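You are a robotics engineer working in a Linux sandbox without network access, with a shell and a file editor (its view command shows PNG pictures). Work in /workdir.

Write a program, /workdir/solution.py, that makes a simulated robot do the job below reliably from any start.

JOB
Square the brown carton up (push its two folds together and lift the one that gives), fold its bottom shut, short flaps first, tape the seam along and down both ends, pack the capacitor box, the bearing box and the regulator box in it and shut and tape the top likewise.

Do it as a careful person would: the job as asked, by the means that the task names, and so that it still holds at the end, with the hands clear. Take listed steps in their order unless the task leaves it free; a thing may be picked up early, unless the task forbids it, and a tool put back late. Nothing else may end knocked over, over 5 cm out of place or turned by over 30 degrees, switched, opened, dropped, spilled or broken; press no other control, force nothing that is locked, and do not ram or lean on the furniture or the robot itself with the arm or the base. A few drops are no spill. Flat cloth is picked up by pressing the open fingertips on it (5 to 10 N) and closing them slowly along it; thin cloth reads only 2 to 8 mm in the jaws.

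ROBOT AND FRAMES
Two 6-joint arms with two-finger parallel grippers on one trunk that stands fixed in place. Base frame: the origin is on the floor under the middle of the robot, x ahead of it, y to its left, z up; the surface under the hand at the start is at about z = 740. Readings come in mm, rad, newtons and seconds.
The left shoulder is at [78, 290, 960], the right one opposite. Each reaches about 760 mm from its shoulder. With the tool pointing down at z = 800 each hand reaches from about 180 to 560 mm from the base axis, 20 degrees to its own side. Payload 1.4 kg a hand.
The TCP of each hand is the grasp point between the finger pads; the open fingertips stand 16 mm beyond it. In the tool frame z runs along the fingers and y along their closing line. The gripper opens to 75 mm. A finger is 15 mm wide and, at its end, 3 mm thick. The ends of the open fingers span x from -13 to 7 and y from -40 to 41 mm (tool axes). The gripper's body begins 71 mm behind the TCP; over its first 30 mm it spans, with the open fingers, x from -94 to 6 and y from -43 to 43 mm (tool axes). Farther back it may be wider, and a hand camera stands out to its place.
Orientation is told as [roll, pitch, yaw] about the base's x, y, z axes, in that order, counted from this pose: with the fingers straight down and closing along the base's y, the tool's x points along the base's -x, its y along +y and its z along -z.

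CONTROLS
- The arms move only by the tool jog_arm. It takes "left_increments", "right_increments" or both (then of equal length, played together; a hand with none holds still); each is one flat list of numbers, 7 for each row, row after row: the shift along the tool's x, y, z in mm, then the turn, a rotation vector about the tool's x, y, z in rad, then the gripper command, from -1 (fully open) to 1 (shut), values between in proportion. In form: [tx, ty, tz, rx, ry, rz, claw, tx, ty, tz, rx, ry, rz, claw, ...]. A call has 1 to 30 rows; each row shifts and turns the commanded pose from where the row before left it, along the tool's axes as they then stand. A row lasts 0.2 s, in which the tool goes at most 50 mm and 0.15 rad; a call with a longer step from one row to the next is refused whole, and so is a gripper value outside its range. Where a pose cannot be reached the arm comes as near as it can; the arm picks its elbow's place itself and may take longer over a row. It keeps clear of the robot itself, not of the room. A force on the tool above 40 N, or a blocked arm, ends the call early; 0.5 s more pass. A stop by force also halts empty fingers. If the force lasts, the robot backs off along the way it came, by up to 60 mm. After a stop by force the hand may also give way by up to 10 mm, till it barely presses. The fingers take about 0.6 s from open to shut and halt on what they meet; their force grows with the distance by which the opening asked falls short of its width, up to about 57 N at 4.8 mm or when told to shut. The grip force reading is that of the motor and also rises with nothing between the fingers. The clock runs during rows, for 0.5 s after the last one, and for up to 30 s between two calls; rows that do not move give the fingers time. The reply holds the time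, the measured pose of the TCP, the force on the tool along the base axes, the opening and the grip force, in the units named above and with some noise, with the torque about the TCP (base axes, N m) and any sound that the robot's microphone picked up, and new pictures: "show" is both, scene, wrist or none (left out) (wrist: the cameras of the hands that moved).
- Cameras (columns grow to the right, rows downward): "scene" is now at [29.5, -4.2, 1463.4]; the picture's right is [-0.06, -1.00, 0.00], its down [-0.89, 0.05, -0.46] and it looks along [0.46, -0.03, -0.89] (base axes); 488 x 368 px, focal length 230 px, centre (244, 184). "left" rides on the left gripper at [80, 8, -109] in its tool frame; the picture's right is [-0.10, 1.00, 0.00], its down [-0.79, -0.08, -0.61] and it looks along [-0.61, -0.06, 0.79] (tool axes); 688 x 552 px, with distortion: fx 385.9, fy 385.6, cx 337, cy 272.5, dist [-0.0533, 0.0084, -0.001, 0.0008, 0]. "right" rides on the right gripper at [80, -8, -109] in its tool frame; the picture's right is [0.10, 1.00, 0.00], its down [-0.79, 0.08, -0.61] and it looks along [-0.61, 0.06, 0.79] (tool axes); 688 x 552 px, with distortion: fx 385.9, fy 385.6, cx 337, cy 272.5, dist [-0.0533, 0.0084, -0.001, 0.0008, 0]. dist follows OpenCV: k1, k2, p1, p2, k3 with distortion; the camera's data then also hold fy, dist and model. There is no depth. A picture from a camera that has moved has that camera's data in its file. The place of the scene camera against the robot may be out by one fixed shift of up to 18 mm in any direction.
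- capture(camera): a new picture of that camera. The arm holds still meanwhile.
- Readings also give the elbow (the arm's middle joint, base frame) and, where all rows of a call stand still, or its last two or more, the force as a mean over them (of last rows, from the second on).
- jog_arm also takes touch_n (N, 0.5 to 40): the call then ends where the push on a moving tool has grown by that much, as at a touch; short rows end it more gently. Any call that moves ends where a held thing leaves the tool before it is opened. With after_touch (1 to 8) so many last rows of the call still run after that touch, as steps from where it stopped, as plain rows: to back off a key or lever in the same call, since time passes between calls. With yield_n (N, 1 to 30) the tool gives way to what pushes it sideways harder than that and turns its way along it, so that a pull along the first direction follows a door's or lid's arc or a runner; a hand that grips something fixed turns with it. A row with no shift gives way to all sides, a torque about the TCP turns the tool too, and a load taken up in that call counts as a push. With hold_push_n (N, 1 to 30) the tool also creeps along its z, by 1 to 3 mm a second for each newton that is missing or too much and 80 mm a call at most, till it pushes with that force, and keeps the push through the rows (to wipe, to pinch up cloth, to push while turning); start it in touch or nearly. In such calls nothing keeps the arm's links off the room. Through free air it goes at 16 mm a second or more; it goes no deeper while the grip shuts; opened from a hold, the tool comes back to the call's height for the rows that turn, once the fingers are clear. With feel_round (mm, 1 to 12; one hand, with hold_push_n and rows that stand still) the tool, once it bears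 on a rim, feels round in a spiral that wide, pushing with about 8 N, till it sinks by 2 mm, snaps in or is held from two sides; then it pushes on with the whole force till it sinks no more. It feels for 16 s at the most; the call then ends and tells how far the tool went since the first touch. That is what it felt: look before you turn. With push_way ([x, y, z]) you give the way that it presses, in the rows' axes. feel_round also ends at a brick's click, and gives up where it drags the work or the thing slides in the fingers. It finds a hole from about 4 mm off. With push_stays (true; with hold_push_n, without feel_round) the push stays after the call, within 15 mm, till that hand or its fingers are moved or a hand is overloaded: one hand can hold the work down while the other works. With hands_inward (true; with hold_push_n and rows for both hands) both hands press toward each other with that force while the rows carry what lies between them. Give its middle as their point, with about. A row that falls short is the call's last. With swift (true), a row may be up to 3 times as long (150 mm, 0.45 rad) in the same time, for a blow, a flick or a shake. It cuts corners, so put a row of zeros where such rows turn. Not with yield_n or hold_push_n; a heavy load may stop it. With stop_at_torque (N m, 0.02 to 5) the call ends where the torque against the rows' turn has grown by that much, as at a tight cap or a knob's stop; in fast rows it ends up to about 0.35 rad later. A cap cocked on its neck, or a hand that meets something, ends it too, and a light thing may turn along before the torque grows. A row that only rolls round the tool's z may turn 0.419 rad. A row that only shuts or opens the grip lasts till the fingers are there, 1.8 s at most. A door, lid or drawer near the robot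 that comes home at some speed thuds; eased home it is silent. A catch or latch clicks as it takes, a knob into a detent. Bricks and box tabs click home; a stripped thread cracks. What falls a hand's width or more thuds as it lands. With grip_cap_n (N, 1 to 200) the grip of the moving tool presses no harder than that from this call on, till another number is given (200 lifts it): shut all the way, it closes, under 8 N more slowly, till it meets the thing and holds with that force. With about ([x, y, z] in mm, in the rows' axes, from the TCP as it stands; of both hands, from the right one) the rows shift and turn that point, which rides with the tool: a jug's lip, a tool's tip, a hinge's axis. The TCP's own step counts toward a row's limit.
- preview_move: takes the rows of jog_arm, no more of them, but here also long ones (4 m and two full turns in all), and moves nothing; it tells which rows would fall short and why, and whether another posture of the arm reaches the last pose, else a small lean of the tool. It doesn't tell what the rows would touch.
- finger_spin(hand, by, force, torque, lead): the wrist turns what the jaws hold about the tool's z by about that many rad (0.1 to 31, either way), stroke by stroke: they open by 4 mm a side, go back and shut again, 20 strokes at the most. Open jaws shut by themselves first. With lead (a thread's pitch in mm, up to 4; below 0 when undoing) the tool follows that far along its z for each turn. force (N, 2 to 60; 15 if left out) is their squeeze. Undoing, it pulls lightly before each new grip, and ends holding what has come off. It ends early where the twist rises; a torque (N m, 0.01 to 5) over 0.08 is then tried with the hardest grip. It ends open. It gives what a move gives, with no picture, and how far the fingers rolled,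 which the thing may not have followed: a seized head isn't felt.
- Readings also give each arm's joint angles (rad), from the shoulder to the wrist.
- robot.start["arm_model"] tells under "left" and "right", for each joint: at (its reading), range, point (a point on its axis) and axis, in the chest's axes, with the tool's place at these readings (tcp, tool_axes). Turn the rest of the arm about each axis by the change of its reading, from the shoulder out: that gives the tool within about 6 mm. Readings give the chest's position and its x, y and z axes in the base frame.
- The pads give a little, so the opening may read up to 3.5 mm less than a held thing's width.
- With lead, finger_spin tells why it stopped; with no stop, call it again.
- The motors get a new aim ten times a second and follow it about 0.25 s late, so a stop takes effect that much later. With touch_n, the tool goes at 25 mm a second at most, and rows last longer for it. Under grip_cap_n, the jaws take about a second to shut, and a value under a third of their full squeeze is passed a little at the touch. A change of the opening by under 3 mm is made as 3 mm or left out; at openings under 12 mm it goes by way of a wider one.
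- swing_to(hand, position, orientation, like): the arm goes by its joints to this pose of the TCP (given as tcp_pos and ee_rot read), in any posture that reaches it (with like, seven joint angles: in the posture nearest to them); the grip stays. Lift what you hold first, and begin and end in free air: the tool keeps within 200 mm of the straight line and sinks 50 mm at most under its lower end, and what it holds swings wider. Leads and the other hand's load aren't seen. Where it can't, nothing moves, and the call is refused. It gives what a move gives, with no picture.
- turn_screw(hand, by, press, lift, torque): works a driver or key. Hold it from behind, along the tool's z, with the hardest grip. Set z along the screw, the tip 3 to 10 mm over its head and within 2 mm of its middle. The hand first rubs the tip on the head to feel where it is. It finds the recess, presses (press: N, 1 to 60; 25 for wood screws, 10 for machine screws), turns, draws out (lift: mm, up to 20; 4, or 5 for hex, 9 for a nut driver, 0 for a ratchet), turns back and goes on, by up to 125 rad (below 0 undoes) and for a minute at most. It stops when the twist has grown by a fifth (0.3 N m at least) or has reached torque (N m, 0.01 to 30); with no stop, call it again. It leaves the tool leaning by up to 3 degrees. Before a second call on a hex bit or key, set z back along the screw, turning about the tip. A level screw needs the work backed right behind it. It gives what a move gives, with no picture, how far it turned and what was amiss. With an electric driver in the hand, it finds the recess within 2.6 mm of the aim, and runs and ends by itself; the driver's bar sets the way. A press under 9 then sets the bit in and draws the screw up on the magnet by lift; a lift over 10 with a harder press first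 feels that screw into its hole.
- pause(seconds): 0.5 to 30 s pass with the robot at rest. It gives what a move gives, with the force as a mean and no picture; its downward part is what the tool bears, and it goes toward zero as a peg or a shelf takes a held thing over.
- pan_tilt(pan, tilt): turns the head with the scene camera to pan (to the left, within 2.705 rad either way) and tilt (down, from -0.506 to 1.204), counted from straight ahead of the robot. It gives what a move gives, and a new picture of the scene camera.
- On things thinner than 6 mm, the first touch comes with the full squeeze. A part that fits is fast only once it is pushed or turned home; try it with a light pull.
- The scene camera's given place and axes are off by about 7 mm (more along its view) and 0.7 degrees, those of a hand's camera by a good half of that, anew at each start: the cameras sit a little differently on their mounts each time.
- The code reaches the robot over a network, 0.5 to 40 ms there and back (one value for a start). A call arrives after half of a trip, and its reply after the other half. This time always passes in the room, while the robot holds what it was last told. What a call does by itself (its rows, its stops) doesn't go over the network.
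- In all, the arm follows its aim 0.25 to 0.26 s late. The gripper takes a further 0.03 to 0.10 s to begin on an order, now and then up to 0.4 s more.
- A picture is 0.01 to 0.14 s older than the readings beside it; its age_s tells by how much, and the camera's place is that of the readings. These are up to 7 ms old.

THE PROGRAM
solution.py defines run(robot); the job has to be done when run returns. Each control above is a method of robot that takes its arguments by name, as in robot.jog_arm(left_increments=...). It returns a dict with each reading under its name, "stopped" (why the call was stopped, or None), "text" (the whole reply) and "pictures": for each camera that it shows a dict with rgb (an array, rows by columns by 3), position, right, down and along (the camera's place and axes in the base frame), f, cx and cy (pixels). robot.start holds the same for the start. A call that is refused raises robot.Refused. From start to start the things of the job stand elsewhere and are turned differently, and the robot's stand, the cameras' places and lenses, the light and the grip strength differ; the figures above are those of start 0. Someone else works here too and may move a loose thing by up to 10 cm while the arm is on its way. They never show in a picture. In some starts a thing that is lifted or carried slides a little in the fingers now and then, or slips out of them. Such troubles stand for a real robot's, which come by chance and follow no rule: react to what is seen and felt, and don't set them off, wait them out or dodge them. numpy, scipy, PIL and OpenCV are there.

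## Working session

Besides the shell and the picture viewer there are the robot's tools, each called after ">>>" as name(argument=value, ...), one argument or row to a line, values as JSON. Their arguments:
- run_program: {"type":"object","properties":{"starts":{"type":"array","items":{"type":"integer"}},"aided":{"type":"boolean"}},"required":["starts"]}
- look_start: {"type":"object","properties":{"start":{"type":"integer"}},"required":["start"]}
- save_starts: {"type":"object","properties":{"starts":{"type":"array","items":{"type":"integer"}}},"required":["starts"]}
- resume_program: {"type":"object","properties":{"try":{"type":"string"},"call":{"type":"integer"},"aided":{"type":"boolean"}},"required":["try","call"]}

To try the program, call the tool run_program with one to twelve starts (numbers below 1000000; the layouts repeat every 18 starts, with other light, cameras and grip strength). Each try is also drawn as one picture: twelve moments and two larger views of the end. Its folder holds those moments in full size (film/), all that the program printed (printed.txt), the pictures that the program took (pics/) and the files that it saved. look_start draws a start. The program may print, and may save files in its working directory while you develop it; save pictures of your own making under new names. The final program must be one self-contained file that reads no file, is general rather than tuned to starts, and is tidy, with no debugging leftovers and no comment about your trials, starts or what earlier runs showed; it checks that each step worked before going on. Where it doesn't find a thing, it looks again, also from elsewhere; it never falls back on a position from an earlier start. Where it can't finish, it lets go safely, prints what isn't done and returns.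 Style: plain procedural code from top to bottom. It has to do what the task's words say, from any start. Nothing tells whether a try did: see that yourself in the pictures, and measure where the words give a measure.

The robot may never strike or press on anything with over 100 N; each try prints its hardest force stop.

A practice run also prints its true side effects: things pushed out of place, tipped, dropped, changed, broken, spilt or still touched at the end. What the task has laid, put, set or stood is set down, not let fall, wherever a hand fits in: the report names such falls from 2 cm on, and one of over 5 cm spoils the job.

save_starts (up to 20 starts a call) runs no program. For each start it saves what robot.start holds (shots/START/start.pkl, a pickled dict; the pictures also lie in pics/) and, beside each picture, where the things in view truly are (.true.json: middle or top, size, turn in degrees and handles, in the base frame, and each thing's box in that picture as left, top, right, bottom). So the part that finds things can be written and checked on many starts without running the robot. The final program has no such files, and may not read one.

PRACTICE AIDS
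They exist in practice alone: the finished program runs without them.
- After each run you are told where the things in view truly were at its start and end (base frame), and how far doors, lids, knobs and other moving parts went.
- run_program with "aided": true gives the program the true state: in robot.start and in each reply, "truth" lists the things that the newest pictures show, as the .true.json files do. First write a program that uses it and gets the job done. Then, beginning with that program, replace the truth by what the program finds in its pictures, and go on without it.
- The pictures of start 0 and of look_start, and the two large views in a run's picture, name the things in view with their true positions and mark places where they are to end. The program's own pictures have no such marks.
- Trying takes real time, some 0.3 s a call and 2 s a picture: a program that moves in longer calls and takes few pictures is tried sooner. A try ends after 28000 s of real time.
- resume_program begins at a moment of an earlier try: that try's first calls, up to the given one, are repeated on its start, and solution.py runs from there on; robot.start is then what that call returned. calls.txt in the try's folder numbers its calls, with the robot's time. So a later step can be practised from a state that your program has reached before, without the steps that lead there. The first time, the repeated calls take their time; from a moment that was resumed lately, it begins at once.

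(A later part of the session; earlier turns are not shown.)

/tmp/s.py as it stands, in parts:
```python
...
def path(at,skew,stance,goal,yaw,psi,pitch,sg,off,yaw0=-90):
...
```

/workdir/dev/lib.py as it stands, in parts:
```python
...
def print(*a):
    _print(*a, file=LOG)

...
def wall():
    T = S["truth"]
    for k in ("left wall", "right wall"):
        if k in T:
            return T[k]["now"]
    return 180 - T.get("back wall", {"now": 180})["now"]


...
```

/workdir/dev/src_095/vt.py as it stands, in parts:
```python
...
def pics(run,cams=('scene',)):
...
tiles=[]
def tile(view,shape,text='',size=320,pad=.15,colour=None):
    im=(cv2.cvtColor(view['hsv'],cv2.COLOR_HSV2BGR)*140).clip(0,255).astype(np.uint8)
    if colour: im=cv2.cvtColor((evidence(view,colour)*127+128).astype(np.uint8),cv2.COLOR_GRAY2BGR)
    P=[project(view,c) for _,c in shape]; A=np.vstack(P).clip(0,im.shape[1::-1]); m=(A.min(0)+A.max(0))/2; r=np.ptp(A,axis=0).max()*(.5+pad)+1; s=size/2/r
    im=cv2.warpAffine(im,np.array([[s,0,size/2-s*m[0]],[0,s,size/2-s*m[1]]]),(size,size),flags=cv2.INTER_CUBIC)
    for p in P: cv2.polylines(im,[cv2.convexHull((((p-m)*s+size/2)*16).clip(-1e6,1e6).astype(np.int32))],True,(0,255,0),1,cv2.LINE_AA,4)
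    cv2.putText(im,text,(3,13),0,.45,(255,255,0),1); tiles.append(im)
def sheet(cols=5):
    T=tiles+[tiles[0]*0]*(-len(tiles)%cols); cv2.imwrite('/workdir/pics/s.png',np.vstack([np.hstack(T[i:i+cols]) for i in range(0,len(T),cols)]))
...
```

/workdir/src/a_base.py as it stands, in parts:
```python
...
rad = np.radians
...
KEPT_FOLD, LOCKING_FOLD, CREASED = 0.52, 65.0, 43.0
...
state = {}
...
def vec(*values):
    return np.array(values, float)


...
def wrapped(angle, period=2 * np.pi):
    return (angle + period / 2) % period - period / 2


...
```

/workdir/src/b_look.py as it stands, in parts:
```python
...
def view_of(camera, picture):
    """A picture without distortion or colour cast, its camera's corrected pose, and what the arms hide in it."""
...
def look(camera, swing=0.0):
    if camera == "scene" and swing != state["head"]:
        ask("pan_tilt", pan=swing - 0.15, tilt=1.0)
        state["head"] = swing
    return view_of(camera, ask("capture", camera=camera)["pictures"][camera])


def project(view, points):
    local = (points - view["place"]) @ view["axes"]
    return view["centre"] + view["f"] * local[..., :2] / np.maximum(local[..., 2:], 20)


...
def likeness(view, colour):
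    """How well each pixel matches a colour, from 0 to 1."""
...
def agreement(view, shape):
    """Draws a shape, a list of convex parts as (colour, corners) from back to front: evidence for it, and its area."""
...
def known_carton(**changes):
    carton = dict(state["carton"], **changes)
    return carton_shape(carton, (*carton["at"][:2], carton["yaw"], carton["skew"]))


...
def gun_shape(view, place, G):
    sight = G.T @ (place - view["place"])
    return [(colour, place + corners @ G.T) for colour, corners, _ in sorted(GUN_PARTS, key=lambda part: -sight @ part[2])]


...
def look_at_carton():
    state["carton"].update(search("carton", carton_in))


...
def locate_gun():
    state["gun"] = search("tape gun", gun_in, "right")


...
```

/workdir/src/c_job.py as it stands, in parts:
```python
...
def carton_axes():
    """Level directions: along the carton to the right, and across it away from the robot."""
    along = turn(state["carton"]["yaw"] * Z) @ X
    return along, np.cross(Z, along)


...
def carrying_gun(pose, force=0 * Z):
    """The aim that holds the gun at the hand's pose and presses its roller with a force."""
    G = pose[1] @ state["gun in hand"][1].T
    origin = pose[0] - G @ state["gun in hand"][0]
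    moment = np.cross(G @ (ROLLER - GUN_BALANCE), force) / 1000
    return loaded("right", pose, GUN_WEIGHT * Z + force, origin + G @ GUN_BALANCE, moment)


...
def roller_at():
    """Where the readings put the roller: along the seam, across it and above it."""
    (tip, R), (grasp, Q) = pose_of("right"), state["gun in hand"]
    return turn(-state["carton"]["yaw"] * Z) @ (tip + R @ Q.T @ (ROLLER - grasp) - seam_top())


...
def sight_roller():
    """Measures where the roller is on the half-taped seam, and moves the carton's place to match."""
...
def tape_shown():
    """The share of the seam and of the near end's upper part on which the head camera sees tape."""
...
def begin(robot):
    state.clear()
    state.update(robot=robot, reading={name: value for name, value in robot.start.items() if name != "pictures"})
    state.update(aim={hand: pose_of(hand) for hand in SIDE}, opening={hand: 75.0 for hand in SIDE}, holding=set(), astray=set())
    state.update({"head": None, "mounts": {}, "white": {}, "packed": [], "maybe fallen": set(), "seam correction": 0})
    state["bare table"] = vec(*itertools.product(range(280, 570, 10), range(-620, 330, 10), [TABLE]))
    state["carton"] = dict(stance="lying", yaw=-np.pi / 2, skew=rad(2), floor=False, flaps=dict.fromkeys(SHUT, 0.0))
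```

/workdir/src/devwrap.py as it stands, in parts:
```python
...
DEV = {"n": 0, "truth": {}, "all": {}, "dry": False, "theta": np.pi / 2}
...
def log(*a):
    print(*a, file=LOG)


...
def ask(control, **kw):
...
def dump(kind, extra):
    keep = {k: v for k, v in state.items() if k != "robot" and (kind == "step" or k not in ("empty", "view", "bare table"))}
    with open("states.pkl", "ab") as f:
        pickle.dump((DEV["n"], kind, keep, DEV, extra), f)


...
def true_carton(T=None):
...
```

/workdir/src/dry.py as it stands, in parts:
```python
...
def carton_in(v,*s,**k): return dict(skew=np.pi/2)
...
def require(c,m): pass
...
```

View /workdir/pics/s.png

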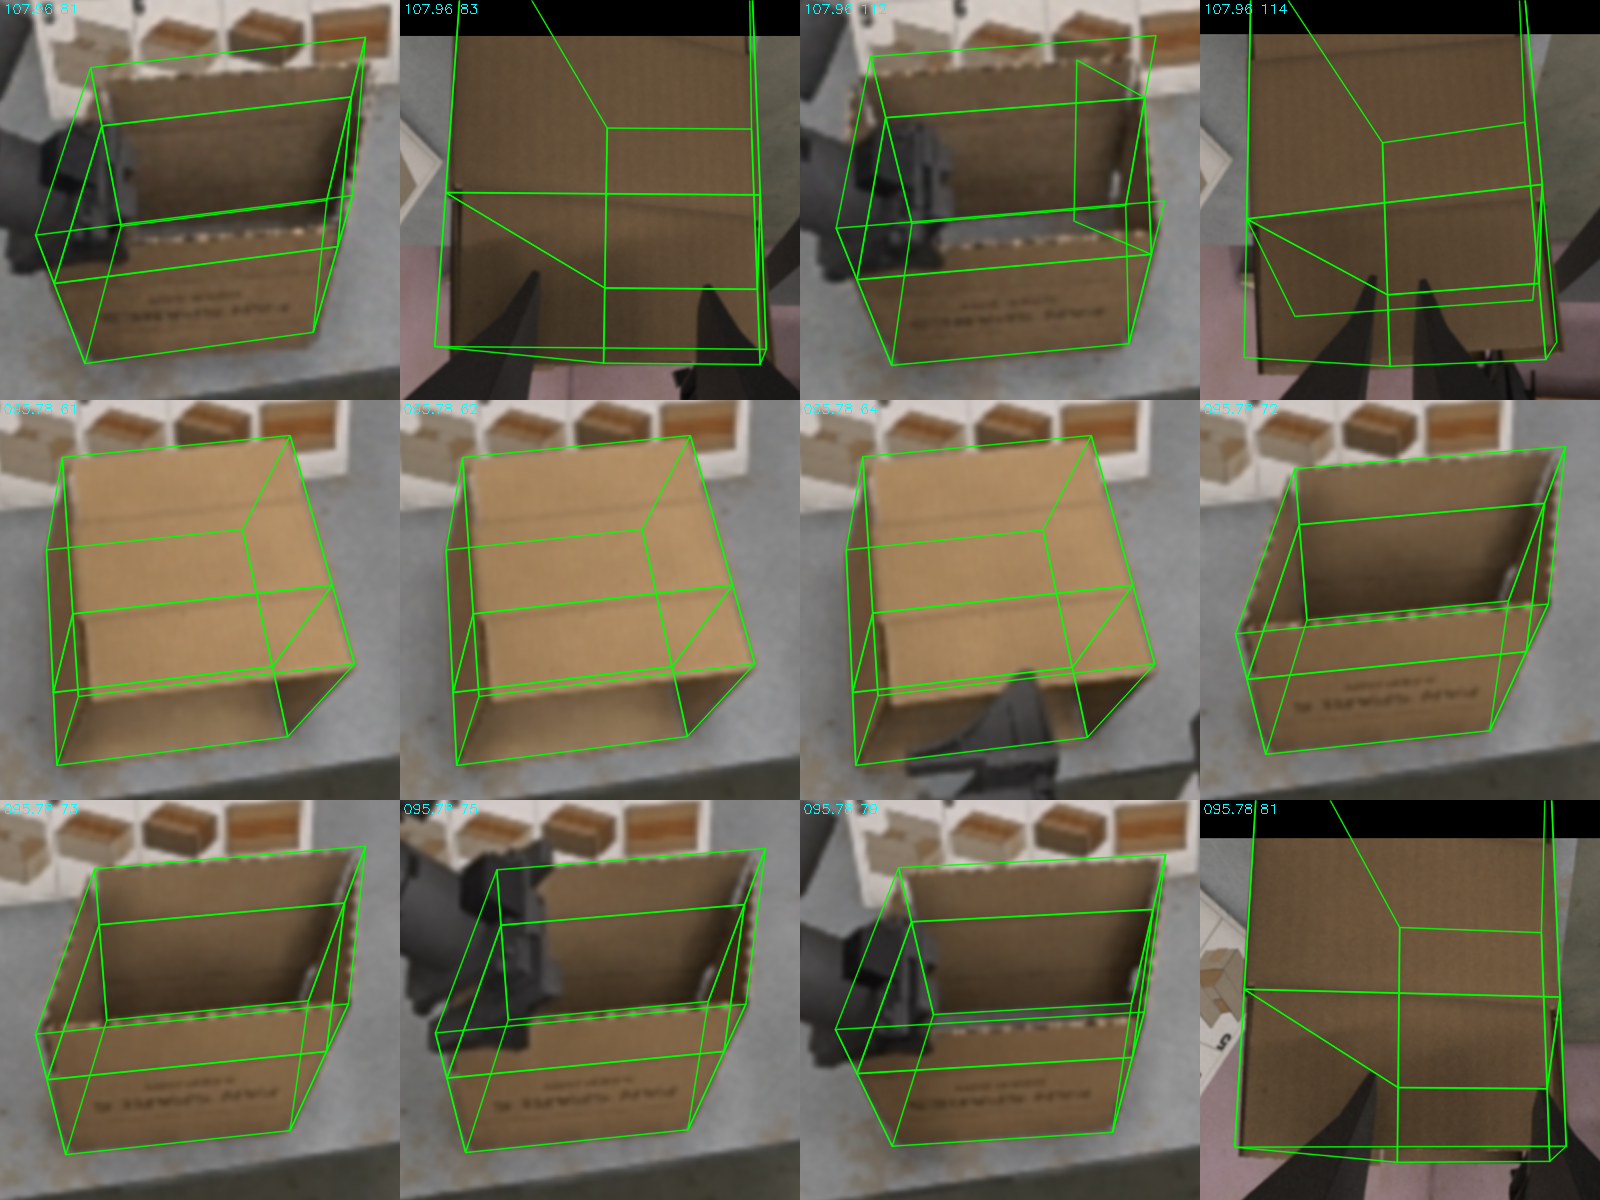

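```bash
cd /workdir/src; sed -n '/^def patches/,/^def prism/p;/^def find_table/,/^def box_in/p;/^def locate_boxes/,$p' b_look.py; grep -n "carton_offset\|offset_in" c_job.py
```

```text
def patches(view, colour, height, least):
    """Places over the table where at least so many square mm of a colour show, largest first."""
    mask = cv2.morphologyEx((likeness(view, colour) > 0.5).astype(np.uint8), cv2.MORPH_CLOSE, np.ones((5, 5)))
    _, _, stats, middles = cv2.connectedComponentsWithStats(mask)
    places = []
    for i in 1 + np.argsort(-stats[1:, cv2.CC_STAT_AREA]):
        place = point_at(view, middles[i], height)
        area = stats[i, cv2.CC_STAT_AREA] * ((place - view["place"]) @ view["axes"][:, 2] / view["f"]) ** 2
        if area > least and inside_table(place) > (-120 if colour == "red" else 0):
            places.append(place)
    return places[:3]


# ---------------------------------------------------------------- shapes of the things

def prism(outline, low, high):
def find_table(view):
    grid = vec(*itertools.product(range(170, 720, 10), range(-900, 600, 10), [TABLE]))
    columns, rows = project(view, grid).astype(np.float32).T.reshape(2, 55, -1)
    _, saturation, value = cv2.split(view["hsv"])
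    grey = (saturation < 0.13) & (abs(value - 0.95) < 0.3) & (view["hidden"] == 0)
    bare = cv2.morphologyEx(cv2.remap(grey.astype(np.uint8), columns, rows, cv2.INTER_NEAREST), cv2.MORPH_OPEN, np.ones((3, 3)))
    _, labels, stats, _ = cv2.connectedComponentsWithStats(bare)
    state["bare table"] = grid[((stats[labels, cv2.CC_STAT_AREA] > 400) & (labels > 0)).ravel()]
    require(len(state["bare table"]), "the table is not to be seen")
    state["table"] = cv2.convexHull(state["bare table"][:, :2].astype(np.float32))


def calibrate_head_camera(before):
    """Shows the shut fingers to the head camera and corrects its pose till it sees them where they are read."""
    tips, pixels, doubts = [], [], []
    for stations in (((470, 190, -50), (470, -400, 30)), ((400, 20, -75), (400, -110, 70))):
        paths = {}
        for hand, (x, y, azimuth) in zip(SIDE, stations):
            tip, pointing = vec(x, y, TABLE + 130), blend(blend(X, Y, azimuth), -Z, 10)
            paths[hand] = route(hand, (tip, axes(pointing, SIDE[hand] * np.cross(tip - before["place"], pointing))))
        move(paths, opening=0)
        view = look("scene")
        change = np.clip(10 * abs(np.log((view["rgb"] + 0.05) / (before["rgb"] + 0.05))).max(2) - 3, -1, 1)
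        view["evidence"].update(changed=change, unchanged=-change)
        for pose, doubt in zip(map(pose_of, SIDE), (2.2, 4.0)):
            guesses = itertools.product(range(-32, 33, 8), repeat=2)
            _, shift, share = best_fit(view, [(None, partial(fingertip_shape, pose), guesses)], (4, 4))
            if share > 0.6:
                doubts.append([doubt])
                tips.append(pose[0])
                pixels.append(project(view, pose[0] + pose[1][:, ::2] @ shift))
    require(len(tips) > 1, "the head camera does not see the fingers")
    spread = vec([9], [0.008])

    def misfit(numbers):
        shift, twist = spread * numbers.reshape(2, 3)
        view = dict(before, place=before["place"] + before["axes"] @ shift, axes=before["axes"] @ turn(twist))
        return np.r_[((project(view, vec(*tips)) - pixels) / doubts).ravel(), numbers]

    state["mounts"]["scene"] = spread * least_squares(misfit, np.zeros(6), loss="soft_l1").x.reshape(2, 3)


def more_and_more_views(hand):
    """From the head, then with the free hands aside and the head turned, then from a hand held over the table."""
    yield look("scene")
    step_aside(*set(SIDE) - state["holding"])
    for swing in (0, 0.4, -0.4):
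        yield look("scene", swing)
    for azimuth in (0, -30, -55, 40):
        move({hand: route(hand, raised(hand, SIDE[hand] * azimuth, 420))}, opening=75)
        yield look(hand)
    step_aside(hand)


def search(thing, find, hand="left"):
    for view in more_and_more_views(hand):
        found = find(view)
        if found:
            return found
    raise RuntimeError(f"the {thing} is not to be seen")


def box_in(view, name):
def locate_boxes():
    view = look("scene")
    state["boxes"] = {name: box_in(view, name) or search(name, partial(box_in, name=name))
                      for name in BOXES if name not in state["packed"]}


def sight_packed(names):
    """The corners of boxes, along and across the carton, as the left hand sees them from inside it."""
    view, outlines = look("left"), {}
    view["hsv"] = cv2.cvtColor(view["rgb"] / LIGHT_IN_CARTON, cv2.COLOR_RGB2HSV)
    for name in names:
        seen = box_in(view, name)
        require(seen and np.linalg.norm(seen[0] - state["carton"]["at"]) < 100, f"the {name} is not in the carton")
        (_, corners), = box_shape(name, seen[2], (*seen[0][:2], seen[1], TABLE))
        outlines[name] = (corners - state["carton"]["at"]) @ turn(state["carton"]["yaw"] * Z)
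    return outlines


def locate_gun():
    state["gun"] = search("tape gun", gun_in, "right")


def gun_offset():
    view = look("right")
    return offset_in(view, "right", "tape gun", gun_shape(view, *state["gun"]), 28)[0]


def survey():
    step_aside("left", "right")
    calibrate_head_camera(look("scene"))
    step_aside("left", "right")
    find_table(look("scene"))

    # A camera's first picture sets its white, so it has to show the bare table.
    for hand in SIDE:
        look(hand)
    look_at_carton()
    locate_gun()
    state["gun home"] = state["gun"][0], heading(state["gun"][1])
340:    hinge += carton_offset(pusher)[0]
643:    return offset_in(view, "left", "carton", shape, 40)
846:    state["carton"]["at"] = state["carton"]["at"] + carton_offset("left", 250 * Z)[0] * (1, 1, 0)
```

```bash
cd /workdir; cat > /tmp/v7.py <<'E'
exec(open('/workdir/src/vt.py').read())
note=lambda *a:None
for k,c,p in pics('107.96',('scene',)):
    if k>112: break
    if k in (75,81,112):
        v=view_of(c,p); cc,C,th=true_carton(); r=carton_in(v); t=dict(at=vec(*cc[:2],740),yaw=rad(DEV['all']['brown carton']['yaw']),skew=th)
        print(k,agreement(v,known_carton(**r)),agreement(v,known_carton(**t)),DEV['all']['brown carton'].get('tilt'),C.round(2).tolist())
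        tile(v,known_carton(**r),str(k),size=400,colour='card'); tile(v,known_carton(**t),'true',size=400)
tiles[:]=tiles[::2]+tiles[1::2]
sheet(3)
E
python3 /tmp/v7.py
```

```text
  v carton 75 [ 7.  1.  4. -0.]
75 (17072.97265625, 19130) (16580.22265625, 19526) 90 [[-0.07, 0.0, 1.0], [-1.0, -0.0, -0.07], [0.0, -1.0, 0.0]]
  v carton 81 [16.  2.  5.  1.]
81 (14230.5908203125, 19498) (13209.8369140625, 19767) 88 [[-0.09, 0.03, 1.0], [-1.0, -0.03, -0.09], [0.02, -1.0, 0.03]]
  v carton 112 [13. -7.  1. -6.]
112 (13172.5634765625, 19365) (11922.474609375, 19486) 86 [[-0.07, 0.07, 1.0], [-1.0, -0.01, -0.07], [0.0, -1.0, 0.07]]
```

View /workdir/pics/s.png

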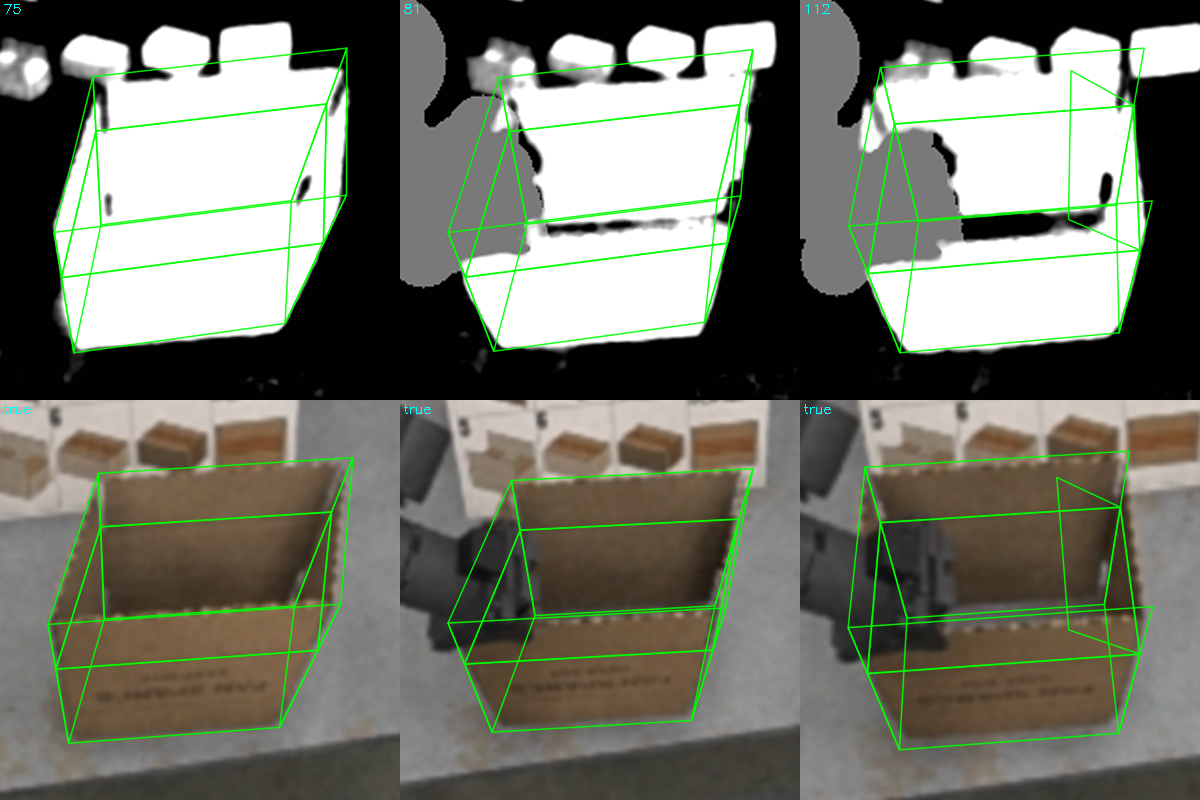

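```bash
cd /workdir/src; ./sub b_look.py <<'E'
"glare": rgb.max(2) > 240, "evidence": {}}
===>
"glare": rgb.max(2) > 240, "clutter": False, "evidence": {}}
=====
    return view_of(camera, ask("capture", camera=camera)["pictures"][camera])
===>
    view = view_of(camera, ask("capture", camera=camera)["pictures"][camera])
    return dict(view, clutter=state["clutter"]) if camera == "scene" and not swing else view
=====
        view["evidence"][colour] = (match * trust
===>
        trust = np.where(view["clutter"] & (colour == "card"), 0, trust)
        view["evidence"][colour] = (match * trust
=====
def calibrate_head_camera(before):
===>
def find_clutter(view):
    """Marks what is brown but is not the carton, such as the pictures on the leaflet."""
    brown = (likeness(view, "card") > 0.4).astype(np.uint8)
    for _, corners in known_carton():
        cv2.fillConvexPoly(brown, cv2.convexHull(project(view, corners).astype(np.int32)), 0)
    state["clutter"] = cv2.dilate(cv2.erode(brown, np.ones((5, 5))), np.ones((7, 7))) > 0


def calibrate_head_camera(before):
=====
    look_at_carton()
    locate_gun()
===>
    look_at_carton()
    find_clutter(look("scene"))
    locate_gun()
E
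sed -i 's/"maybe fallen": set(), "seam correction": 0})/"maybe fallen": set(), "seam correction": 0})/; s/state.update({"head": None, "mounts": {}, "white": {}, "packed": \[\], /state.update(head=None, mounts={}, white={}, clutter=False)\n    state.update({"packed": [], /' c_job.py
grep -n "def dump" -A12 devwrap.py
cat > /tmp/v8.py <<'E'
exec(open('/workdir/src/vt.py').read())
note=lambda *a:None
import pickle
run=sys.argv[1]; out=[]; have=False
for k,c,p in pics(run,('scene',)):
    if 'at' not in state['carton'] or state['head']: continue
    v=view_of(c,p)
    if not have: find_clutter(v); CL=state['clutter']; have=True
    if 'brown carton' not in DEV['truth'] or state['carton']['stance']=='lying': continue
    cc,C,th=true_carton(); row=[]
    m=np.zeros(CL.shape,np.uint8); cv2.fillConvexPoly(m,cv2.convexHull(project(v,np.vstack([x for _,x in known_carton()])).astype(np.int32)),1)
    if (cv2.dilate(m,np.ones((15,15)))&CL).sum()<150: continue
    for cl in (False,CL):
        r=carton_in(dict(v,clutter=cl,evidence={}))
        row+=[*(r['at']-cc)[:2],wrapped(np.degrees(r['yaw'])-DEV['all']['brown carton']['yaw'],180)] if r else [99,99,99]
    out.append(row)
    if len(out)>25: break
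if out:
    o=np.array(out); print(run,len(o),'max',abs(o).max(0).round(),'rms',np.sqrt((o**2).mean(0)).round(1))
E
nproc; for s in 91 92 93 94 95 96 97 98 99 101; do python3 /tmp/v8.py 107.$s | grep -v " v " & done; wait
```

```text
35:def dump(kind, extra):
36-    keep = {k: v for k, v in state.items() if k != "robot" and (kind == "step" or k not in ("empty", "view", "bare table"))}
37-    with open("states.pkl", "ab") as f:
38-        pickle.dump((DEV["n"], kind, keep, DEV, extra), f)
39-
40-
41-def true_walls(theta):
42-    d = vec(np.cos(theta), 0, np.sin(theta)); n = vec(np.sin(theta), 0, -np.cos(theta))
43-    return {"front": (-75 * d, X, -Z, 110, 50.3), "back": (75 * d, X, Z, 110, 50.3), "left": (-110 * X, d, -n, 75, 46.8), "right": (110 * X, d, n, 75, 46.8)}
44-
45-
46-def true_carton(T=None):
47-    T = T or DEV["truth"]
2
107.92 26 max [44. 19.  7. 44. 21.  6.] rms [9.9 6.6 2.2 9.6 6.8 2. ]
107.96 26 max [16.  8.  7. 13.  6.  5.] rms [12.   5.1  4.8  6.9  4.4  2.6]
107.91 21 max [8. 6. 6. 7. 6. 6.] rms [3.  4.  1.4 3.  3.9 1.4]
107.97 26 max [79. 12. 36. 31.  7. 16.] rms [15.6  4.4  7.1  6.3  3.4  3.2]
107.95 25 max [25.  9. 11. 99. 99. 99.] rms [ 5.7  7.3  2.5 19.9 21.  19.8]
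107.99 19 max [47. 16. 12. 47. 16. 12.] rms [11.4  5.5  2.8 11.4  5.6  2.8]
107.101 25 max [48.  3.  1. 48.  4.  1.] rms [13.9  1.3  0.6 13.9  1.5  0.6]
```

```bash
cd /workdir/src; sed -i 's/k not in ("empty", "view", "bare table")/k not in ("clutter", "bare table")/' devwrap.py; sed -i "s/^    out.append(row)/    out.append(row)\n    if max(map(abs,row))>20: tile(dict(v,clutter=CL,evidence={}),known_carton(**(r or {})),f'{run} {k} {DEV[\"step\"][:14]}',size=300,colour='card' if not r else None); print(k,np.round(row))/" /tmp/v8.py; echo "pickle.dump(tiles,open(f'/tmp/t{run}.pkl','wb'))" >> /tmp/v8.py;  for s in 92 95 97 99 101; do python3 /tmp/v8.py 107.$s | grep -v " v " & done; wait; python3 - <<'E'
exec(open('/workdir/src/vt.py').read())
import pickle
for s in (92,95,97,99,101): tiles+=pickle.load(open(f'/tmp/t107.{s}.pkl','rb'))[:3]
sheet(5)
E
```

```text
238 [ 79. -11. -36.  31.   3. -16.]
107.97 26 max [79. 12. 36. 31.  7. 16.] rms [15.6  4.4  7.1  6.3  3.4  3.2]
272 [-47.  -2.  -0. -47.  -2.  -0.]
107.99 19 max [47. 16. 12. 47. 16. 12.] rms [11.4  5.5  2.8 11.4  5.6  2.8]
209 [15. 19. -7. 11. 21. -6.]
252 [-44.   5.   2. -44.   5.   2.]
107.92 26 max [44. 19.  7. 44. 21.  6.] rms [9.9 6.6 2.2 9.6 6.8 2. ]
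361 [-48.   1.  -0. -48.   1.   0.]
362 [-47.   1.  -0. -48.   1.  -0.]
107.101 25 max [48.  3.  1. 48.  4.  1.] rms [13.9  1.3  0.6 13.9  1.5  0.6]
229 [ 25.   0. -11.  99.  99.  99.]
107.95 25 max [25.  9. 11. 99. 99. 99.] rms [ 5.7  7.3  2.5 19.9 21.  19.8]
```

View /workdir/pics/s.png

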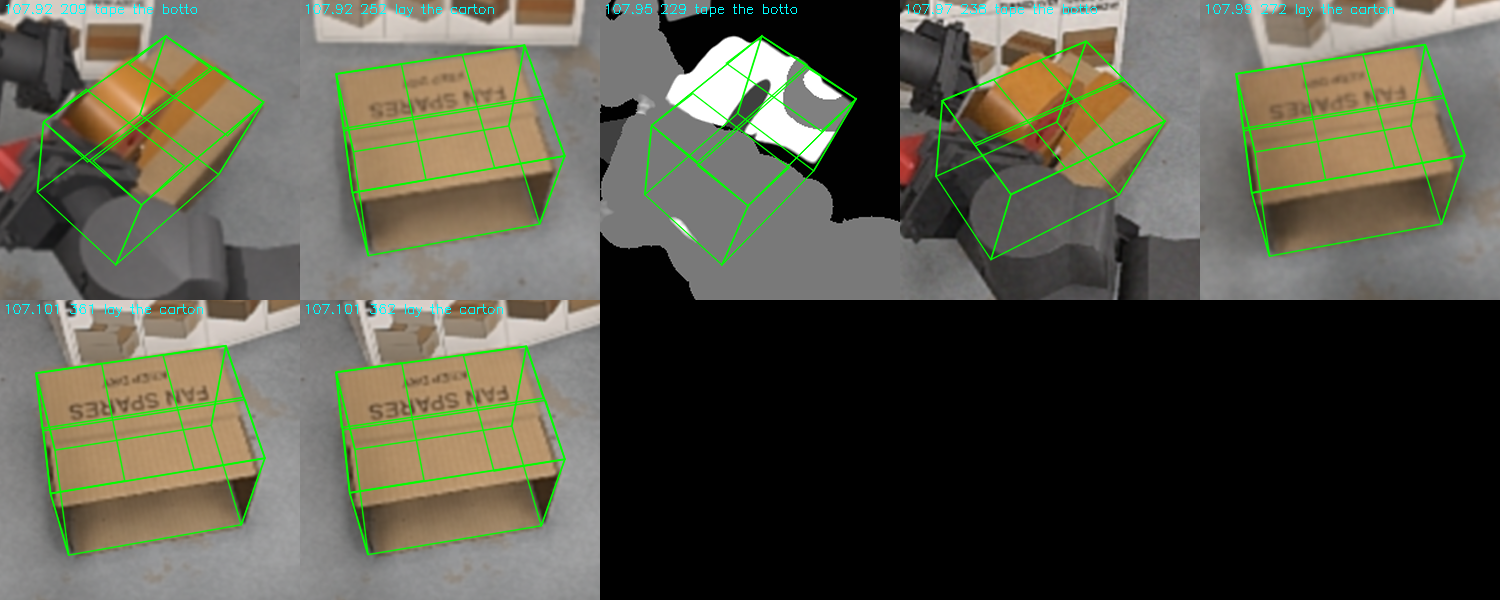

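```bash
cd /workdir/src; ./sub b_look.py <<'E'
    """Marks what is brown but is not the carton, such as the pictures on the leaflet."""
    brown = (likeness(view, "card") > 0.4).astype(np.uint8)
    for _, corners in known_carton():
===>
    """Marks what is brown but is neither carton nor tape, such as the pictures on the leaflet."""
    brown = (likeness(view, "card") > 0.4).astype(np.uint8)
    for _, corners in known_carton() + gun_shape(view, *state["gun"]):
=====
    find_clutter(look("scene"))
    locate_gun()
===>
    locate_gun()
    find_clutter(look("scene"))
E
./sub c_job.py <<'E'
(20 + 19 * loose, 20, 8))
===>
(20 + (19 + state["push correction"]) * loose, 20, 8))
=====
    carton["flaps"][pusher] = min(max(carton["flaps"][pusher], KEPT_FOLD * angle), 90)
===>

    # A push that ends halfway has only skewed the loose walls, and the next one keeps closer to the held wall.
    if loose and angle < 130:
        state["push correction"] = np.clip(state["push correction"] + (8 if angle > 60 else -4), 0, 20)
    else:
        carton["flaps"][pusher] = min(max(carton["flaps"][pusher], KEPT_FOLD * angle), 90)
=====
"seam correction": 0})
===>
"seam correction": 0, "push correction": 0})
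E
cd ..; ./l 107.97 | awk '($1>205 && $1<266)||($2>205 && $2<266)' | sed 's/| w=.*yaw/| yaw/' | cut -c1-170;  ./l 107.97 | grep "tape \[\|sighted roller\|snap" | sed 's/| w=.*yaw/| yaw/'| cut -c1-170
```

```text
 210 pressed [-1.1 -4.9 -0.4] | yaw -55
 212 shade 0.0 | yaw -55
 212 shade 0.0 | yaw -55
 214 sighted 0.62 | yaw -55 roller [159 -0 16] lean -8 true [151 2 22]
 215 roll [155 -58 -10 0 0] [-2 -2 -6] [415 -256] roller [161 1 -49] lean -10 true [152 3 -44]
 216 roll [155 -58 -10 0 0] [-1 -3 -4] [415 -256] roller [156 -1 -60] lean -10 true [146 -0 -54]
 217 roll [120 -58 -10 -4 0] [-1 -3 -5] heard: rip [415 -256] roller [131 -1 -56] lean -9 true [126 -3 -51]
 218 roll [121 -40 -10 -6 0] [-1 -3 -6] heard: rip [415 -256] roller [128 -4 -37] lean -10 true [126 -1 -32]
 219 roll [121 -18 -6 -2 0] [-1 -3 -4] heard: rip [415 -256] roller [132 -3 -20] lean -6 true [126 -4 -17]
 220 roll [121 -12 -4 -2 0] [-1 -4 -4] [415 -256] roller [133 0 -12] lean -3 true [125 1 -9]
 221 roll [119 -6 -4 -2 0] [-1 -4 -0] [415 -256] roller [133 -1 -10] lean -3 true [126 -1 -8]
 222 roll [117 0 -4 -2 0] [-1 -4 -2] [415 -256] roller [128 -3 2] lean -3 true [122 -5 6]
 223 roll [115 6 -4 -2 0] [-1 -4 -2] [415 -256] roller [125 -3 7] lean -4 true [118 -3 10]
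 224 roll [113 12 -4 -2 0] [-1 -3 1] [415 -256] roller [96 -6 9] lean -8 true [88 -6 14]
 225 roll [99 6 -3 0 6] [-1 -2 1] heard: rip [415 -256] roller [109 -6 8] lean -3 true [101 -7 12]
 226 roll [86 6 -3 0 6] [-1 -1 1] heard: rip [415 -256] roller [96 -5 8] lean -3 true [86 -5 12]
 227 roll [70 7 -1 -1 7] [-1 -0 1] heard: rip [415 -256] roller [64 -3 8] lean -3 true [56 -3 11]
 228 roll [35 7 0 -1 10] [-1 1 1] heard: rip [415 -256] roller [30 -6 8] lean -2 true [22 -5 12]
 232 roll [0 10 4 -1 7] [-1 1 1] heard: rip [415 -256] roller [-2 -1 12] lean 2 true [-9 -3 12]
 233 roll [-30 10 9 -1 7] [-1 1 1] heard: rip [415 -256] roller [-32 -1 14] lean 7 true [-37 -4 12]
 234 roll [-52 10 14 -0 7] [-1 -0 1] heard: rip [415 -256] roller [-46 4 16] lean 14 true [-50 0 12]
 235 roll [-58 10 28 0 7] [-1 -2 1] [415 -256] roller [-54 4 18] lean 27 true [-53 2 12]
 236 roll [-63 10 41 0 7] [-1 -2 1] [415 -256] roller [-62 0 16] lean 40 true [-56 1 12]
 237 roll [-68 10 54 0 7] [-1 -2 1] heard: rip [415 -256] roller [-66 -1 13] lean 52 true [-59 5 12]
 238 sighted roller [-69 -8] [-73 -1] | yaw -54 roller [-66 -1 13] lean 52 true [-59 5 12]
 239 roll [-77 13 54 0 7] [-1 0 1] [415 -256] roller [-72 1 13] lean 54 true [-64 4 11]
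 240 roll [-85 13 54 0 7] [-1 2 1] [415 -256] roller [-81 3 13] lean 54 true [-72 7 13]
 241 roll [-93 13 54 0 7] [-1 2 1] heard: rip [415 -256] roller [-90 5 13] lean 54 true [-82 9 13]
 242 roll [-101 13 54 0 7] [-1 3 1] [415 -256] roller [-97 6 13] lean 54 true [-89 10 12]
 243 roll [-109 13 54 0 7] [-1 3 1] heard: rip [415 -256] roller [-106 8 13] lean 54 true [-98 13 11]
 244 roll [-117 13 54 0 7] [-1 3 1] [415 -256] roller [-114 8 12] lean 53 true [-106 14 11]
 245 roll [-125 13 54 0 7] [-1 1 1] [415 -256] roller [-138 12 -4] lean 50 true [-131 19 -6]
 246 roll [-140 -16 60 0 0] [1 -1 -5] [415 -256] roller [-141 11 -8] lean 59 true [-133 21 -8]
 247 roll [-140 -16 60 0 0] [2 -1 -6] [415 -256] roller [-138 8 -14] lean 59 true [-130 18 -15]
 251 roll [-139 -16 60 3 0] [2 1 -7] [414 -257] roller [-131 4 -13] lean 60 true [-126 14 -11]
 252 roll [-132 -18 60 7 0] [2 3 -8] heard: rip [419 -259] roller [-128 4 -16] lean 61 true [-124 16 -13]
 253 roll [-124 -31 60 7 0] [2 2 -10] [421 -260] roller [-129 10 -29] lean 59 true [-124 20 -26]
 254 roll [-124 -45 60 7 0] [2 1 -10] [421 -260] roller [-129 11 -44] lean 59 true [-123 22 -40]
 255 roll [-125 -50 44 4 0] [2 -0 -7] [421 -260] roller [-129 14 -53] lean 44 true [-125 20 -57]
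 ## 256 ['heard: snap']
 256 roll [-125 -53 36 4 0] [2 -3 -8] heard: snap [421 -260] roller [-129 17 -52] lean 36 true [-126 20 -57]
 257 roll [-160 50 25 0 0] [2 -5 -8] [421 -260] roller [-163 12 51] lean 24 true [-160 10 45]
 263 tape [31 32 30 30 32 31 33 32 32 31 38 32 5] [421 -259]
 263 !! the tape does not run from end to end | yaw -53
 238 sighted roller [-69 -8] [-73 -1] | yaw -54 roller [-66 -1 13] lean 52 true [-59 5 12]
 ## 256 ['heard: snap']
 256 roll [-125 -53 36 4 0] [2 -3 -8] heard: snap [421 -260] roller [-129 17 -52] lean 36 true [-126 20 -57]
 263 tape [31 32 30 30 32 31 33 32 32 31 38 32 5] [421 -259]
 309 sighted roller [-77 -7] [-77 -1] | yaw -53 roller [-75 -3 11] lean 52 true [-63 5 13]
 ## 327 ['heard: snap']
 327 roll [-124 -56 36 4 0] [2 -2 -7] heard: snap [434 -263] roller [-133 11 -55] lean 36 true [-126 17 -59]
 334 tape [32 31 32 31 33 31 33 30 31 31 38 27 3] [434 -264]
 401 sighted roller [-71 -5] [-76 -1] | yaw -55 roller [-69 -4 14] lean 52 true [-59 2 12]
 ## 421 ['heard: snap']
 421 roll [-126 -53 36 4 0] [2 -4 -5] heard: snap [412 -259] roller [-132 10 -50] lean 35 true [-128 15 -56]
 428 tape [33 31 32 33 33 32 34 32 32 29 38 29 6] [412 -259]
 475 sighted roller [-82 -6] [-78 -1] | yaw -53 roller [-79 -3 10] lean 52 true [-65 5 13]
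 ## 495 ['heard: snap']
 495 roll [-131 -57 36 4 0] [1 -2 -6] heard: snap [423 -261] roller [-136 9 -52] lean 36 true [-126 14 -54]
 502 tape [30 31 32 30 34 32 32 31 29 33 41 28 8] [423 -262]
```

```bash
cd /workdir; cat > /tmp/c2.py <<'E'
exec(open('/workdir/src/vt.py').read())
import glob,pickle,copy,re
note=lambda *a:None
out=[]
for d in sorted(glob.glob(f'/workdir/runs/{sys.argv[1]}_*')):
    run=os.path.basename(d).replace('_start','.').lstrip('0'); L=open(d+'/log.txt').read()
    ks={int(m[1]):list(map(float,m[2].split())) for m in re.finditer(r'(\d+) sighted roller.*true \[([^\]]*)\]',L)}
    walls=[list(map(float,m[1].split()))[1] for m in re.finditer(r'roll \[[^\]]* 60\.? +7\.? +0\.?\].*true \[([^\]]*)\]',L)]
    CL=None
    for k,c,p in pics(run,('scene',)):
        if CL is None and 'gun' in state and not state['head']: find_clutter(view_of(c,p)); CL=state['clutter']
        if k in ks:
            v=view_of(c,p); v.pop('rgb'); v['hsv']=v['hsv'].astype(np.float16)
            out.append(dict(run=run,k=k,view=v,CL=CL,state={n:copy.deepcopy(state[n]) for n in ('carton','gun in hand','reading')},true=ks[k]))
    print(run,np.round(walls))
pickle.dump(out,open(f'/tmp/roller{sys.argv[1]}.pkl','wb'))
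E
python3 /tmp/c2.py 101 > /tmp/o1 & python3 /tmp/c2.py 107 > /tmp/o2; wait; cat /tmp/o1 /tmp/o2 | grep -v " v "
cat > /tmp/v9.py <<'E'
exec(open('/workdir/src/vt.py').read())
import pickle,copy
got=[]
note=lambda *a:got.append(a)
E=[]
for d in sum((pickle.load(open(f'/tmp/roller{r}.pkl','rb')) for r in ('101','107')),[]):
    row=[]
    for cl in (False,d['CL']):
        state.update(copy.deepcopy(d['state'])); v=dict(d['view'],clutter=cl,evidence={}); v['hsv']=v['hsv'].astype(np.float32)
        look=lambda c:v
        sight_roller(); row+=list(got[-1][2]-d['true'][:2])
    row+=list(got[-1][3]-d['true'][:2]); E.append(row)
    if abs(row[1])>5 or abs(row[3])>5: print(d['run'],d['k'],row[1],row[3],row[5])
E=np.array(E); print(E.mean(0).round(1),E.std(0).round(1))
E
python3 /tmp/v9.py
```

```text
101.81 [-8. -2. -1. -7. -8. -7.]
107.101 [2. 7. 5.]Traceback (most recent call last):
  File "/tmp/c2.py", line 11, in <module>
    if CL is None and 'gun' in state and not state['head']: find_clutter(view_of(c,p)); CL=state['clutter']
                                                            ~~~~~~~~~~~~^^^^^^^^^^^^^^
  File "/workdir/src/b_look.py", line 236, in find_clutter
    for _, corners in known_carton() + gun_shape(view, *state["gun"]):
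                      ~~~~~~~~~~~~^^
  File "/workdir/src/b_look.py", line 192, in known_carton
    return carton_shape(carton, (*carton["at"][:2], carton["yaw"], carton["skew"]))
                                  ~~~~~~^^^^^^
KeyError: 'at'
Traceback (most recent call last):
  File "/tmp/c2.py", line 11, in <module>
    if CL is None and 'gun' in state and not state['head']: find_clutter(view_of(c,p)); CL=state['clutter']
                                                            ~~~~~~~~~~~~^^^^^^^^^^^^^^
  File "/workdir/src/b_look.py", line 236, in find_clutter
    for _, corners in known_carton() + gun_shape(view, *state["gun"]):
                      ~~~~~~~~~~~~^^
  File "/workdir/src/b_look.py", line 192, in known_carton
    return carton_shape(carton, (*carton["at"][:2], carton["yaw"], carton["skew"]))
                                  ~~~~~~^^^^^^
KeyError: 'at'
Traceback (most recent call last):
  File "/tmp/v9.py", line 6, in <module>
    for d in sum((pickle.load(open(f'/tmp/roller{r}.pkl','rb')) for r in ('101','107')),[]):
             ~~~^^^^^^^^^^^^^^^^^^^^^^^^^^^^^^^^^^^^^^^^^^^^^^^^^^^^^^^^^^^^^^^^^^^^^^^^^^^
  File "/tmp/v9.py", line 6, in <genexpr>
    for d in sum((pickle.load(open(f'/tmp/roller{r}.pkl','rb')) for r in ('101','107')),[]):
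                              ~~~~^^^^^^^^^^^^^^^^^^^^^^^^^^^^
FileNotFoundError: [Errno 2] No such file or directory: '/tmp/roller101.pkl'
```

```bash
cd /workdir; sed -i "s/^    CL=None/    CL=None; state.pop('gun',None)/" /tmp/c2.py; python3 /tmp/c2.py 101 > /tmp/o1 & python3 /tmp/c2.py 107 > /tmp/o2; wait; cat /tmp/o1 /tmp/o2 | grep -v " v "; python3 /tmp/v9.py 2>&1 | tail -30
```

```text
101.81 [-8. -2. -1. -7. -8. -7.]
101.82 [ 3.  9.  9. -6.  0. -1.]
101.83 [10.  8.  5.  7.  7. -6. -8. -5. -5. 37. 36. 34. 35. 32. 24. 24. 23. 25. 24. 24. 28. 26. 41. 41. 38. 34.]
101.84 [10. 11. 14.]
101.85 [ 2. 11. 11. -2.  1.  4.]
101.86 [10. 10. 15. 16.  9.  8.  9.  9.]
101.87 [ 8. 12. 11.  3.  7.  8.]
101.88 [ 3.  9. 11. -2.  1.  2.]
101.89 [ 0.  4.  4. -3.  0.  1.]
101.90 [ 6. 11. 10.  0.  1.  2.]
107.101 [2. 7. 5.]
107.91 [6. 6. 6. 5. 7. 8.]
107.92 [ 4.  9.  8.  3. 10. 11.]
107.93 [2. 9. 8. 1. 8. 9.]
107.94 [-1.  4.  4. -0.  2.  3.]
107.95 [15. 21. 22.  7. 11. 10.]
107.96 []
107.97 [16. 20. 22. 15. 23. 24. 15. 19. 19. 17. 25. 24.]
107.98 [1. 6. 6.]
107.99 [-6. -3. -3. -7. -4. -4.]
101.81 529 7.0 7.0 12.0
101.82 535 5.0 8.0 3.0
101.83 611 9.0 9.0 30.0
101.83 836 6.0 6.0 5.0
101.84 244 -8.0 -8.0 -3.0
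101.86 308 -6.0 -6.0 0.0
107.95 229 -8.0 -8.0 2.0
107.97 238 -13.0 -6.0 -6.0
107.97 309 -12.0 -5.0 -6.0
107.97 401 -7.0 -2.0 -3.0
107.97 475 -11.0 -5.0 -6.0
107.99 526 8.0 8.0 9.0
[-1.  -0.1 -0.8  0.7  0.5  0.1] [10.   5.4  9.9  4.5 12.7  7.2]
```

```bash
cd /workdir/src; ./sub c_job.py <<'E'
    sight_roller()
    start, _, level = roller_at()
===>
    sight_roller()

    # The gun veers away from the robot at the wall. After a run that left a gap, the allowance for that is varied.
    state["carton"]["at"] = state["carton"]["at"] - (5, 13, -3)[state["faulty runs"] % 3] * carton_axes()[1]
    start, _, level = roller_at()
=====
    require(tape_shown() == 1 and cut and "snap" not in heard, "the tape does not run from end to end")
===>
    taped = tape_shown() == 1 and cut and "snap" not in heard
    state["faulty runs"] = 0 if taped else state["faulty runs"] + 1
    require(taped, "the tape does not run from end to end")
=====
"push correction": 0})
===>
"push correction": 0, "faulty runs": 0})
E
sed -n '/^def gun_grasp/,/^def take_gun/p' c_job.py; cd ..;  ./l 107.98 | awk '($1>224)||($2>224)' | sed 's/| w=.*yaw/| yaw/' | cut -c1-170 | head -32
```

```text
def gun_grasp(place, yaw):
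    return place + turn(yaw * Z) @ GUN_GRASP[0], turn(yaw * Z) @ GUN_GRASP[1]


def gun_near(place, yaw):
    return np.linalg.norm((state["gun"][0] - place)[:2]) < 32 and abs(wrapped(heading(state["gun"][1]) - yaw)) < rad(13)


def lead_gun(path):
    """Takes the resting gun by its handle at the first pose, leads it through the others and lets go."""
    move({"right": route("right", above("right", path[0], 130)) + [above("right", path[0], 75)]}, opening=62)
    offset = gun_offset()
    path = [shifted(pose, offset) for pose in path]
    move({"right": [shifted(path[0], 40 * Z), path[0]]}, step=20)
    take_hold("right", "tape gun's handle", 31, leeway=12)
    move({"right": [loaded("right", pose, 3 * Z) for pose in path] + path[-1:]}, step=20, spin=0.1)
    grip("right", 70)
    move({"right": [leaned_into_reach("right", shifted(path[-1], height * Z - 40 * path[-1][1][:, 2])) for height in (10, 80)]})
    step_aside("right")


def shift_gun(goal, goal_yaw):
    """Slides the gun to a place, and turns it as far toward a direction as the wrist allows."""
    place, G = state["gun"]
    shift, choices = (goal - place) * (1, 1, 0), []
    for way, share in itertools.product((1, -1), np.linspace(0, 1, 9)):
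        path = []
        for t in np.linspace(0, 1, 6):
            swing = turn(t * share * wrapped(goal_yaw - heading(G)) * Z)
            handle = place + t * (shift + 12 * unit(shift)) + swing @ G @ GUN_HANDLE
            out = (handle - (60, -300, 0)) * (1, 1, 0)
            pointing = blend(-Z, unit(out), np.interp(np.linalg.norm(out), (460, 680), (0, 50)))
            path.append((handle + 15 * pointing, axes(pointing, way * swing @ G @ X * (1, 1, 0))))
        choices.append((all(reachable("right", pose, 0.06) for pose in path), share, path))
    lead_gun(max(choices, key=lambda choice: choice[:2])[2])


def roll_gun_over():
    """Rolls the gun about its handle, away from the carton, onto its edge."""
    place, G = state["gun"]
    handle, axis, path = place + G @ GUN_HANDLE, unit(G @ X * (1, 1, 0)), []
    for angle in rad(np.linspace(0, 72, 7)):
        origin, rolled = resting_gun(turn(angle * axis) @ G, (0, 0, 0))
        R = turn(angle * axis) @ axes(-Z, -axis)
        path.append((vec(*handle[:2], (origin + rolled @ GUN_HANDLE)[2]) + 10 * R[:, 2], R))
    lead_gun(path)


def tip_gun(lower):
    """Nudges the gun off its edge with a fingertip on its roll: right side up, where there is room for that."""
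    place, G = state["gun"]
    hub = place + G @ GUN_HUB

    def room(way):
        return min(inside_table(hub + 90 * way), np.linalg.norm(hub + 90 * way - state["carton"]["at"]) - 150, 20)

    # The fingertip leads and rises as it pushes; pressing down, it would only slide the gun.
    way, out = max((-G[:, 2], G[:, 2]), key=room), unit((hub - (60, -300, 0)) * (1, 1, 0))
    over, beside, *nudge = (leaned_into_reach("right", (hub + reach * way + height * Z, axes(0.6 * way + 0.4 * out - Z, -out)))
                            for reach, height in ((-70, 150), (-60, 28 - lower), (-28, 30 - lower), (42, 62 - lower), (0, 150)))
    move({"right": route("right", over) + [beside]}, opening=0)
    move({"right": nudge}, step=15)
    step_aside("right")


def bring_gun(site):
    """Gets the gun to lie right side up at a site."""
    for lower in (3, 16, 9) * 3:
        locate_gun()
        facing = round(state["gun"][1][2, 2])
        goal = site if facing > 0 else GUN_ROLLING_SITE
        if not facing:
            tip_gun(lower)
        elif not gun_near(*goal):
            shift_gun(*goal)
        elif facing < 0:
            roll_gun_over()
        else:
            return
    raise RuntimeError("the tape gun does not come to its place")


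def carrying_gun(pose, force=0 * Z):
    """The aim that holds the gun at the hand's pose and presses its roller with a force."""
    G = pose[1] @ state["gun in hand"][1].T
    origin = pose[0] - G @ state["gun in hand"][0]
    moment = np.cross(G @ (ROLLER - GUN_BALANCE), force) / 1000
    return loaded("right", pose, GUN_WEIGHT * Z + force, origin + G @ GUN_BALANCE, moment)


def gun_aim(roller, along, lean, force=0 * Z):
    """The aim for the gun upright on its roller, with its handle leaning against the carton's direction."""
    down = blend(-Z, along, lean)
    G = axes(np.cross(down, blend(along, Z, lean)), down)
    tip, R = state["gun in hand"]
    return carrying_gun((roller + G @ (tip - ROLLER), G @ R), force)


def gun_waiting(height=45):
    return gun_aim(vec(450, -485, TABLE + height), turn(rad(-70) * Z) @ X, 0)


def gun_spheres(pose):
    spheres = np.array([(33 + 30 * np.cos(angle), 7.5 + 30 * np.sin(angle), 0, 30) for angle in np.arange(8) * np.pi / 4]
                       + [(x, y, z, 13) for x, y in ((141, -50), (125, -24)) for z in (-17, 17)])
    return np.c_[pose[0] + (spheres[:, :3] - GUN_GRASP[0]) @ GUN_GRASP[1] @ pose[1].T, spheres[:, 3]]


def gun_rising(pose):
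    """Aims that turn the gun from lying to upright, no higher than it takes to clear table and carton."""
    carton, aims = state["carton"], []
    bulk = LENGTH + 10, WIDTH + 10, rim_height() - TABLE + FLAP * np.cos(rad(min(carton["flaps"].values())))
    start, end = (solve_arm("right", aim)[0] for aim in (carrying_gun(shifted(pose, 50 * Z)), gun_waiting()))
    for q in np.linspace(start, end, 11)[1:-1]:
        aim = arm_chain("right", q)[-1]
        for lift in range(0, 260, 10):
            spheres = gun_spheres(shifted(aim, (lift - 40) * Z))
            if (spheres[:, 2] - spheres[:, 3]).min() > TABLE + 25 and clearance(spheres, carton["at"], carton["yaw"], bulk) > 30:
                break
        aims.append(shifted(aim, lift * Z))
    return [carrying_gun(shifted(pose, 50 * Z))] + aims + [gun_waiting()]


def take_gun():
 0 == find the things t=0 real=0 | yaw -103
 13 == clear the work place t=14 real=12 | yaw -103
 19 again [6 -3 0] | yaw -103
 20 held regulator box [-6 0 1]
 29 again [3 -1 0] | yaw -103
 30 held bearing box [-3 1 0]
 39 again [2 -4 0] | yaw -103
 40 held capacitor box [2 2 0]
 46 == square the carton up t=62 real=43 | yaw -103
 63 == stand the carton bottom up t=102 real=76 | yaw -95
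 70 tipped | yaw -94
 74 == fold the short flaps of the bottom t=123 real=90 | yaw -94
 83 offset carton right [-6 7 -1] [-1 0 5] 0.69 [356 -52]
 101 folded right 175 5 | yaw -95
 116 offset carton left [-7 1 -4] [1 -0 -6] 0.73 [368 -23]
 129 folded left 181 5 | yaw -91 tilt [-0 -87 3]
 135 == take the tape gun for the bottom t=201 real=165 | yaw -90
 138 offset tape gun right [4 12 -11] [-1 -7 2] 0.9 [372 -22]
 147 offset tape gun right [11 13 -5] [2 -4 -1] 0.64 [372 -22]
 151 gun held [13 -1 -5]
 153 == fold the far long flap of the bottom t=234 real=188 | yaw -90
 160 rolled [3.4 0 -1.7] | yaw -83
 164 == fold the near long flap of the bottom t=260 real=222 | yaw -83
 171 rolled [-3 -2.6 -1.7] | yaw -54
 175 == tape the bottom t=284 real=255 | yaw -57
 179 shade 0.16524066 | yaw -57
 179 offset carton left [11 -3 -9] [3 -1 2] 0.61 [389 -272]
 185 pressed [2.6 -3.3 0.7] | yaw -57
 187 shade 0.0 | yaw -57
 187 shade 0.0 | yaw -57
 189 sighted 0.44 | yaw -57 roller [166 -15 12] lean -6 true [172 -10 14]
 190 roll [155 -58 -10 0 0] [1 1 0] [388 -272] roller [155 -1 -58] lean -10 true [159 4 -55]
```

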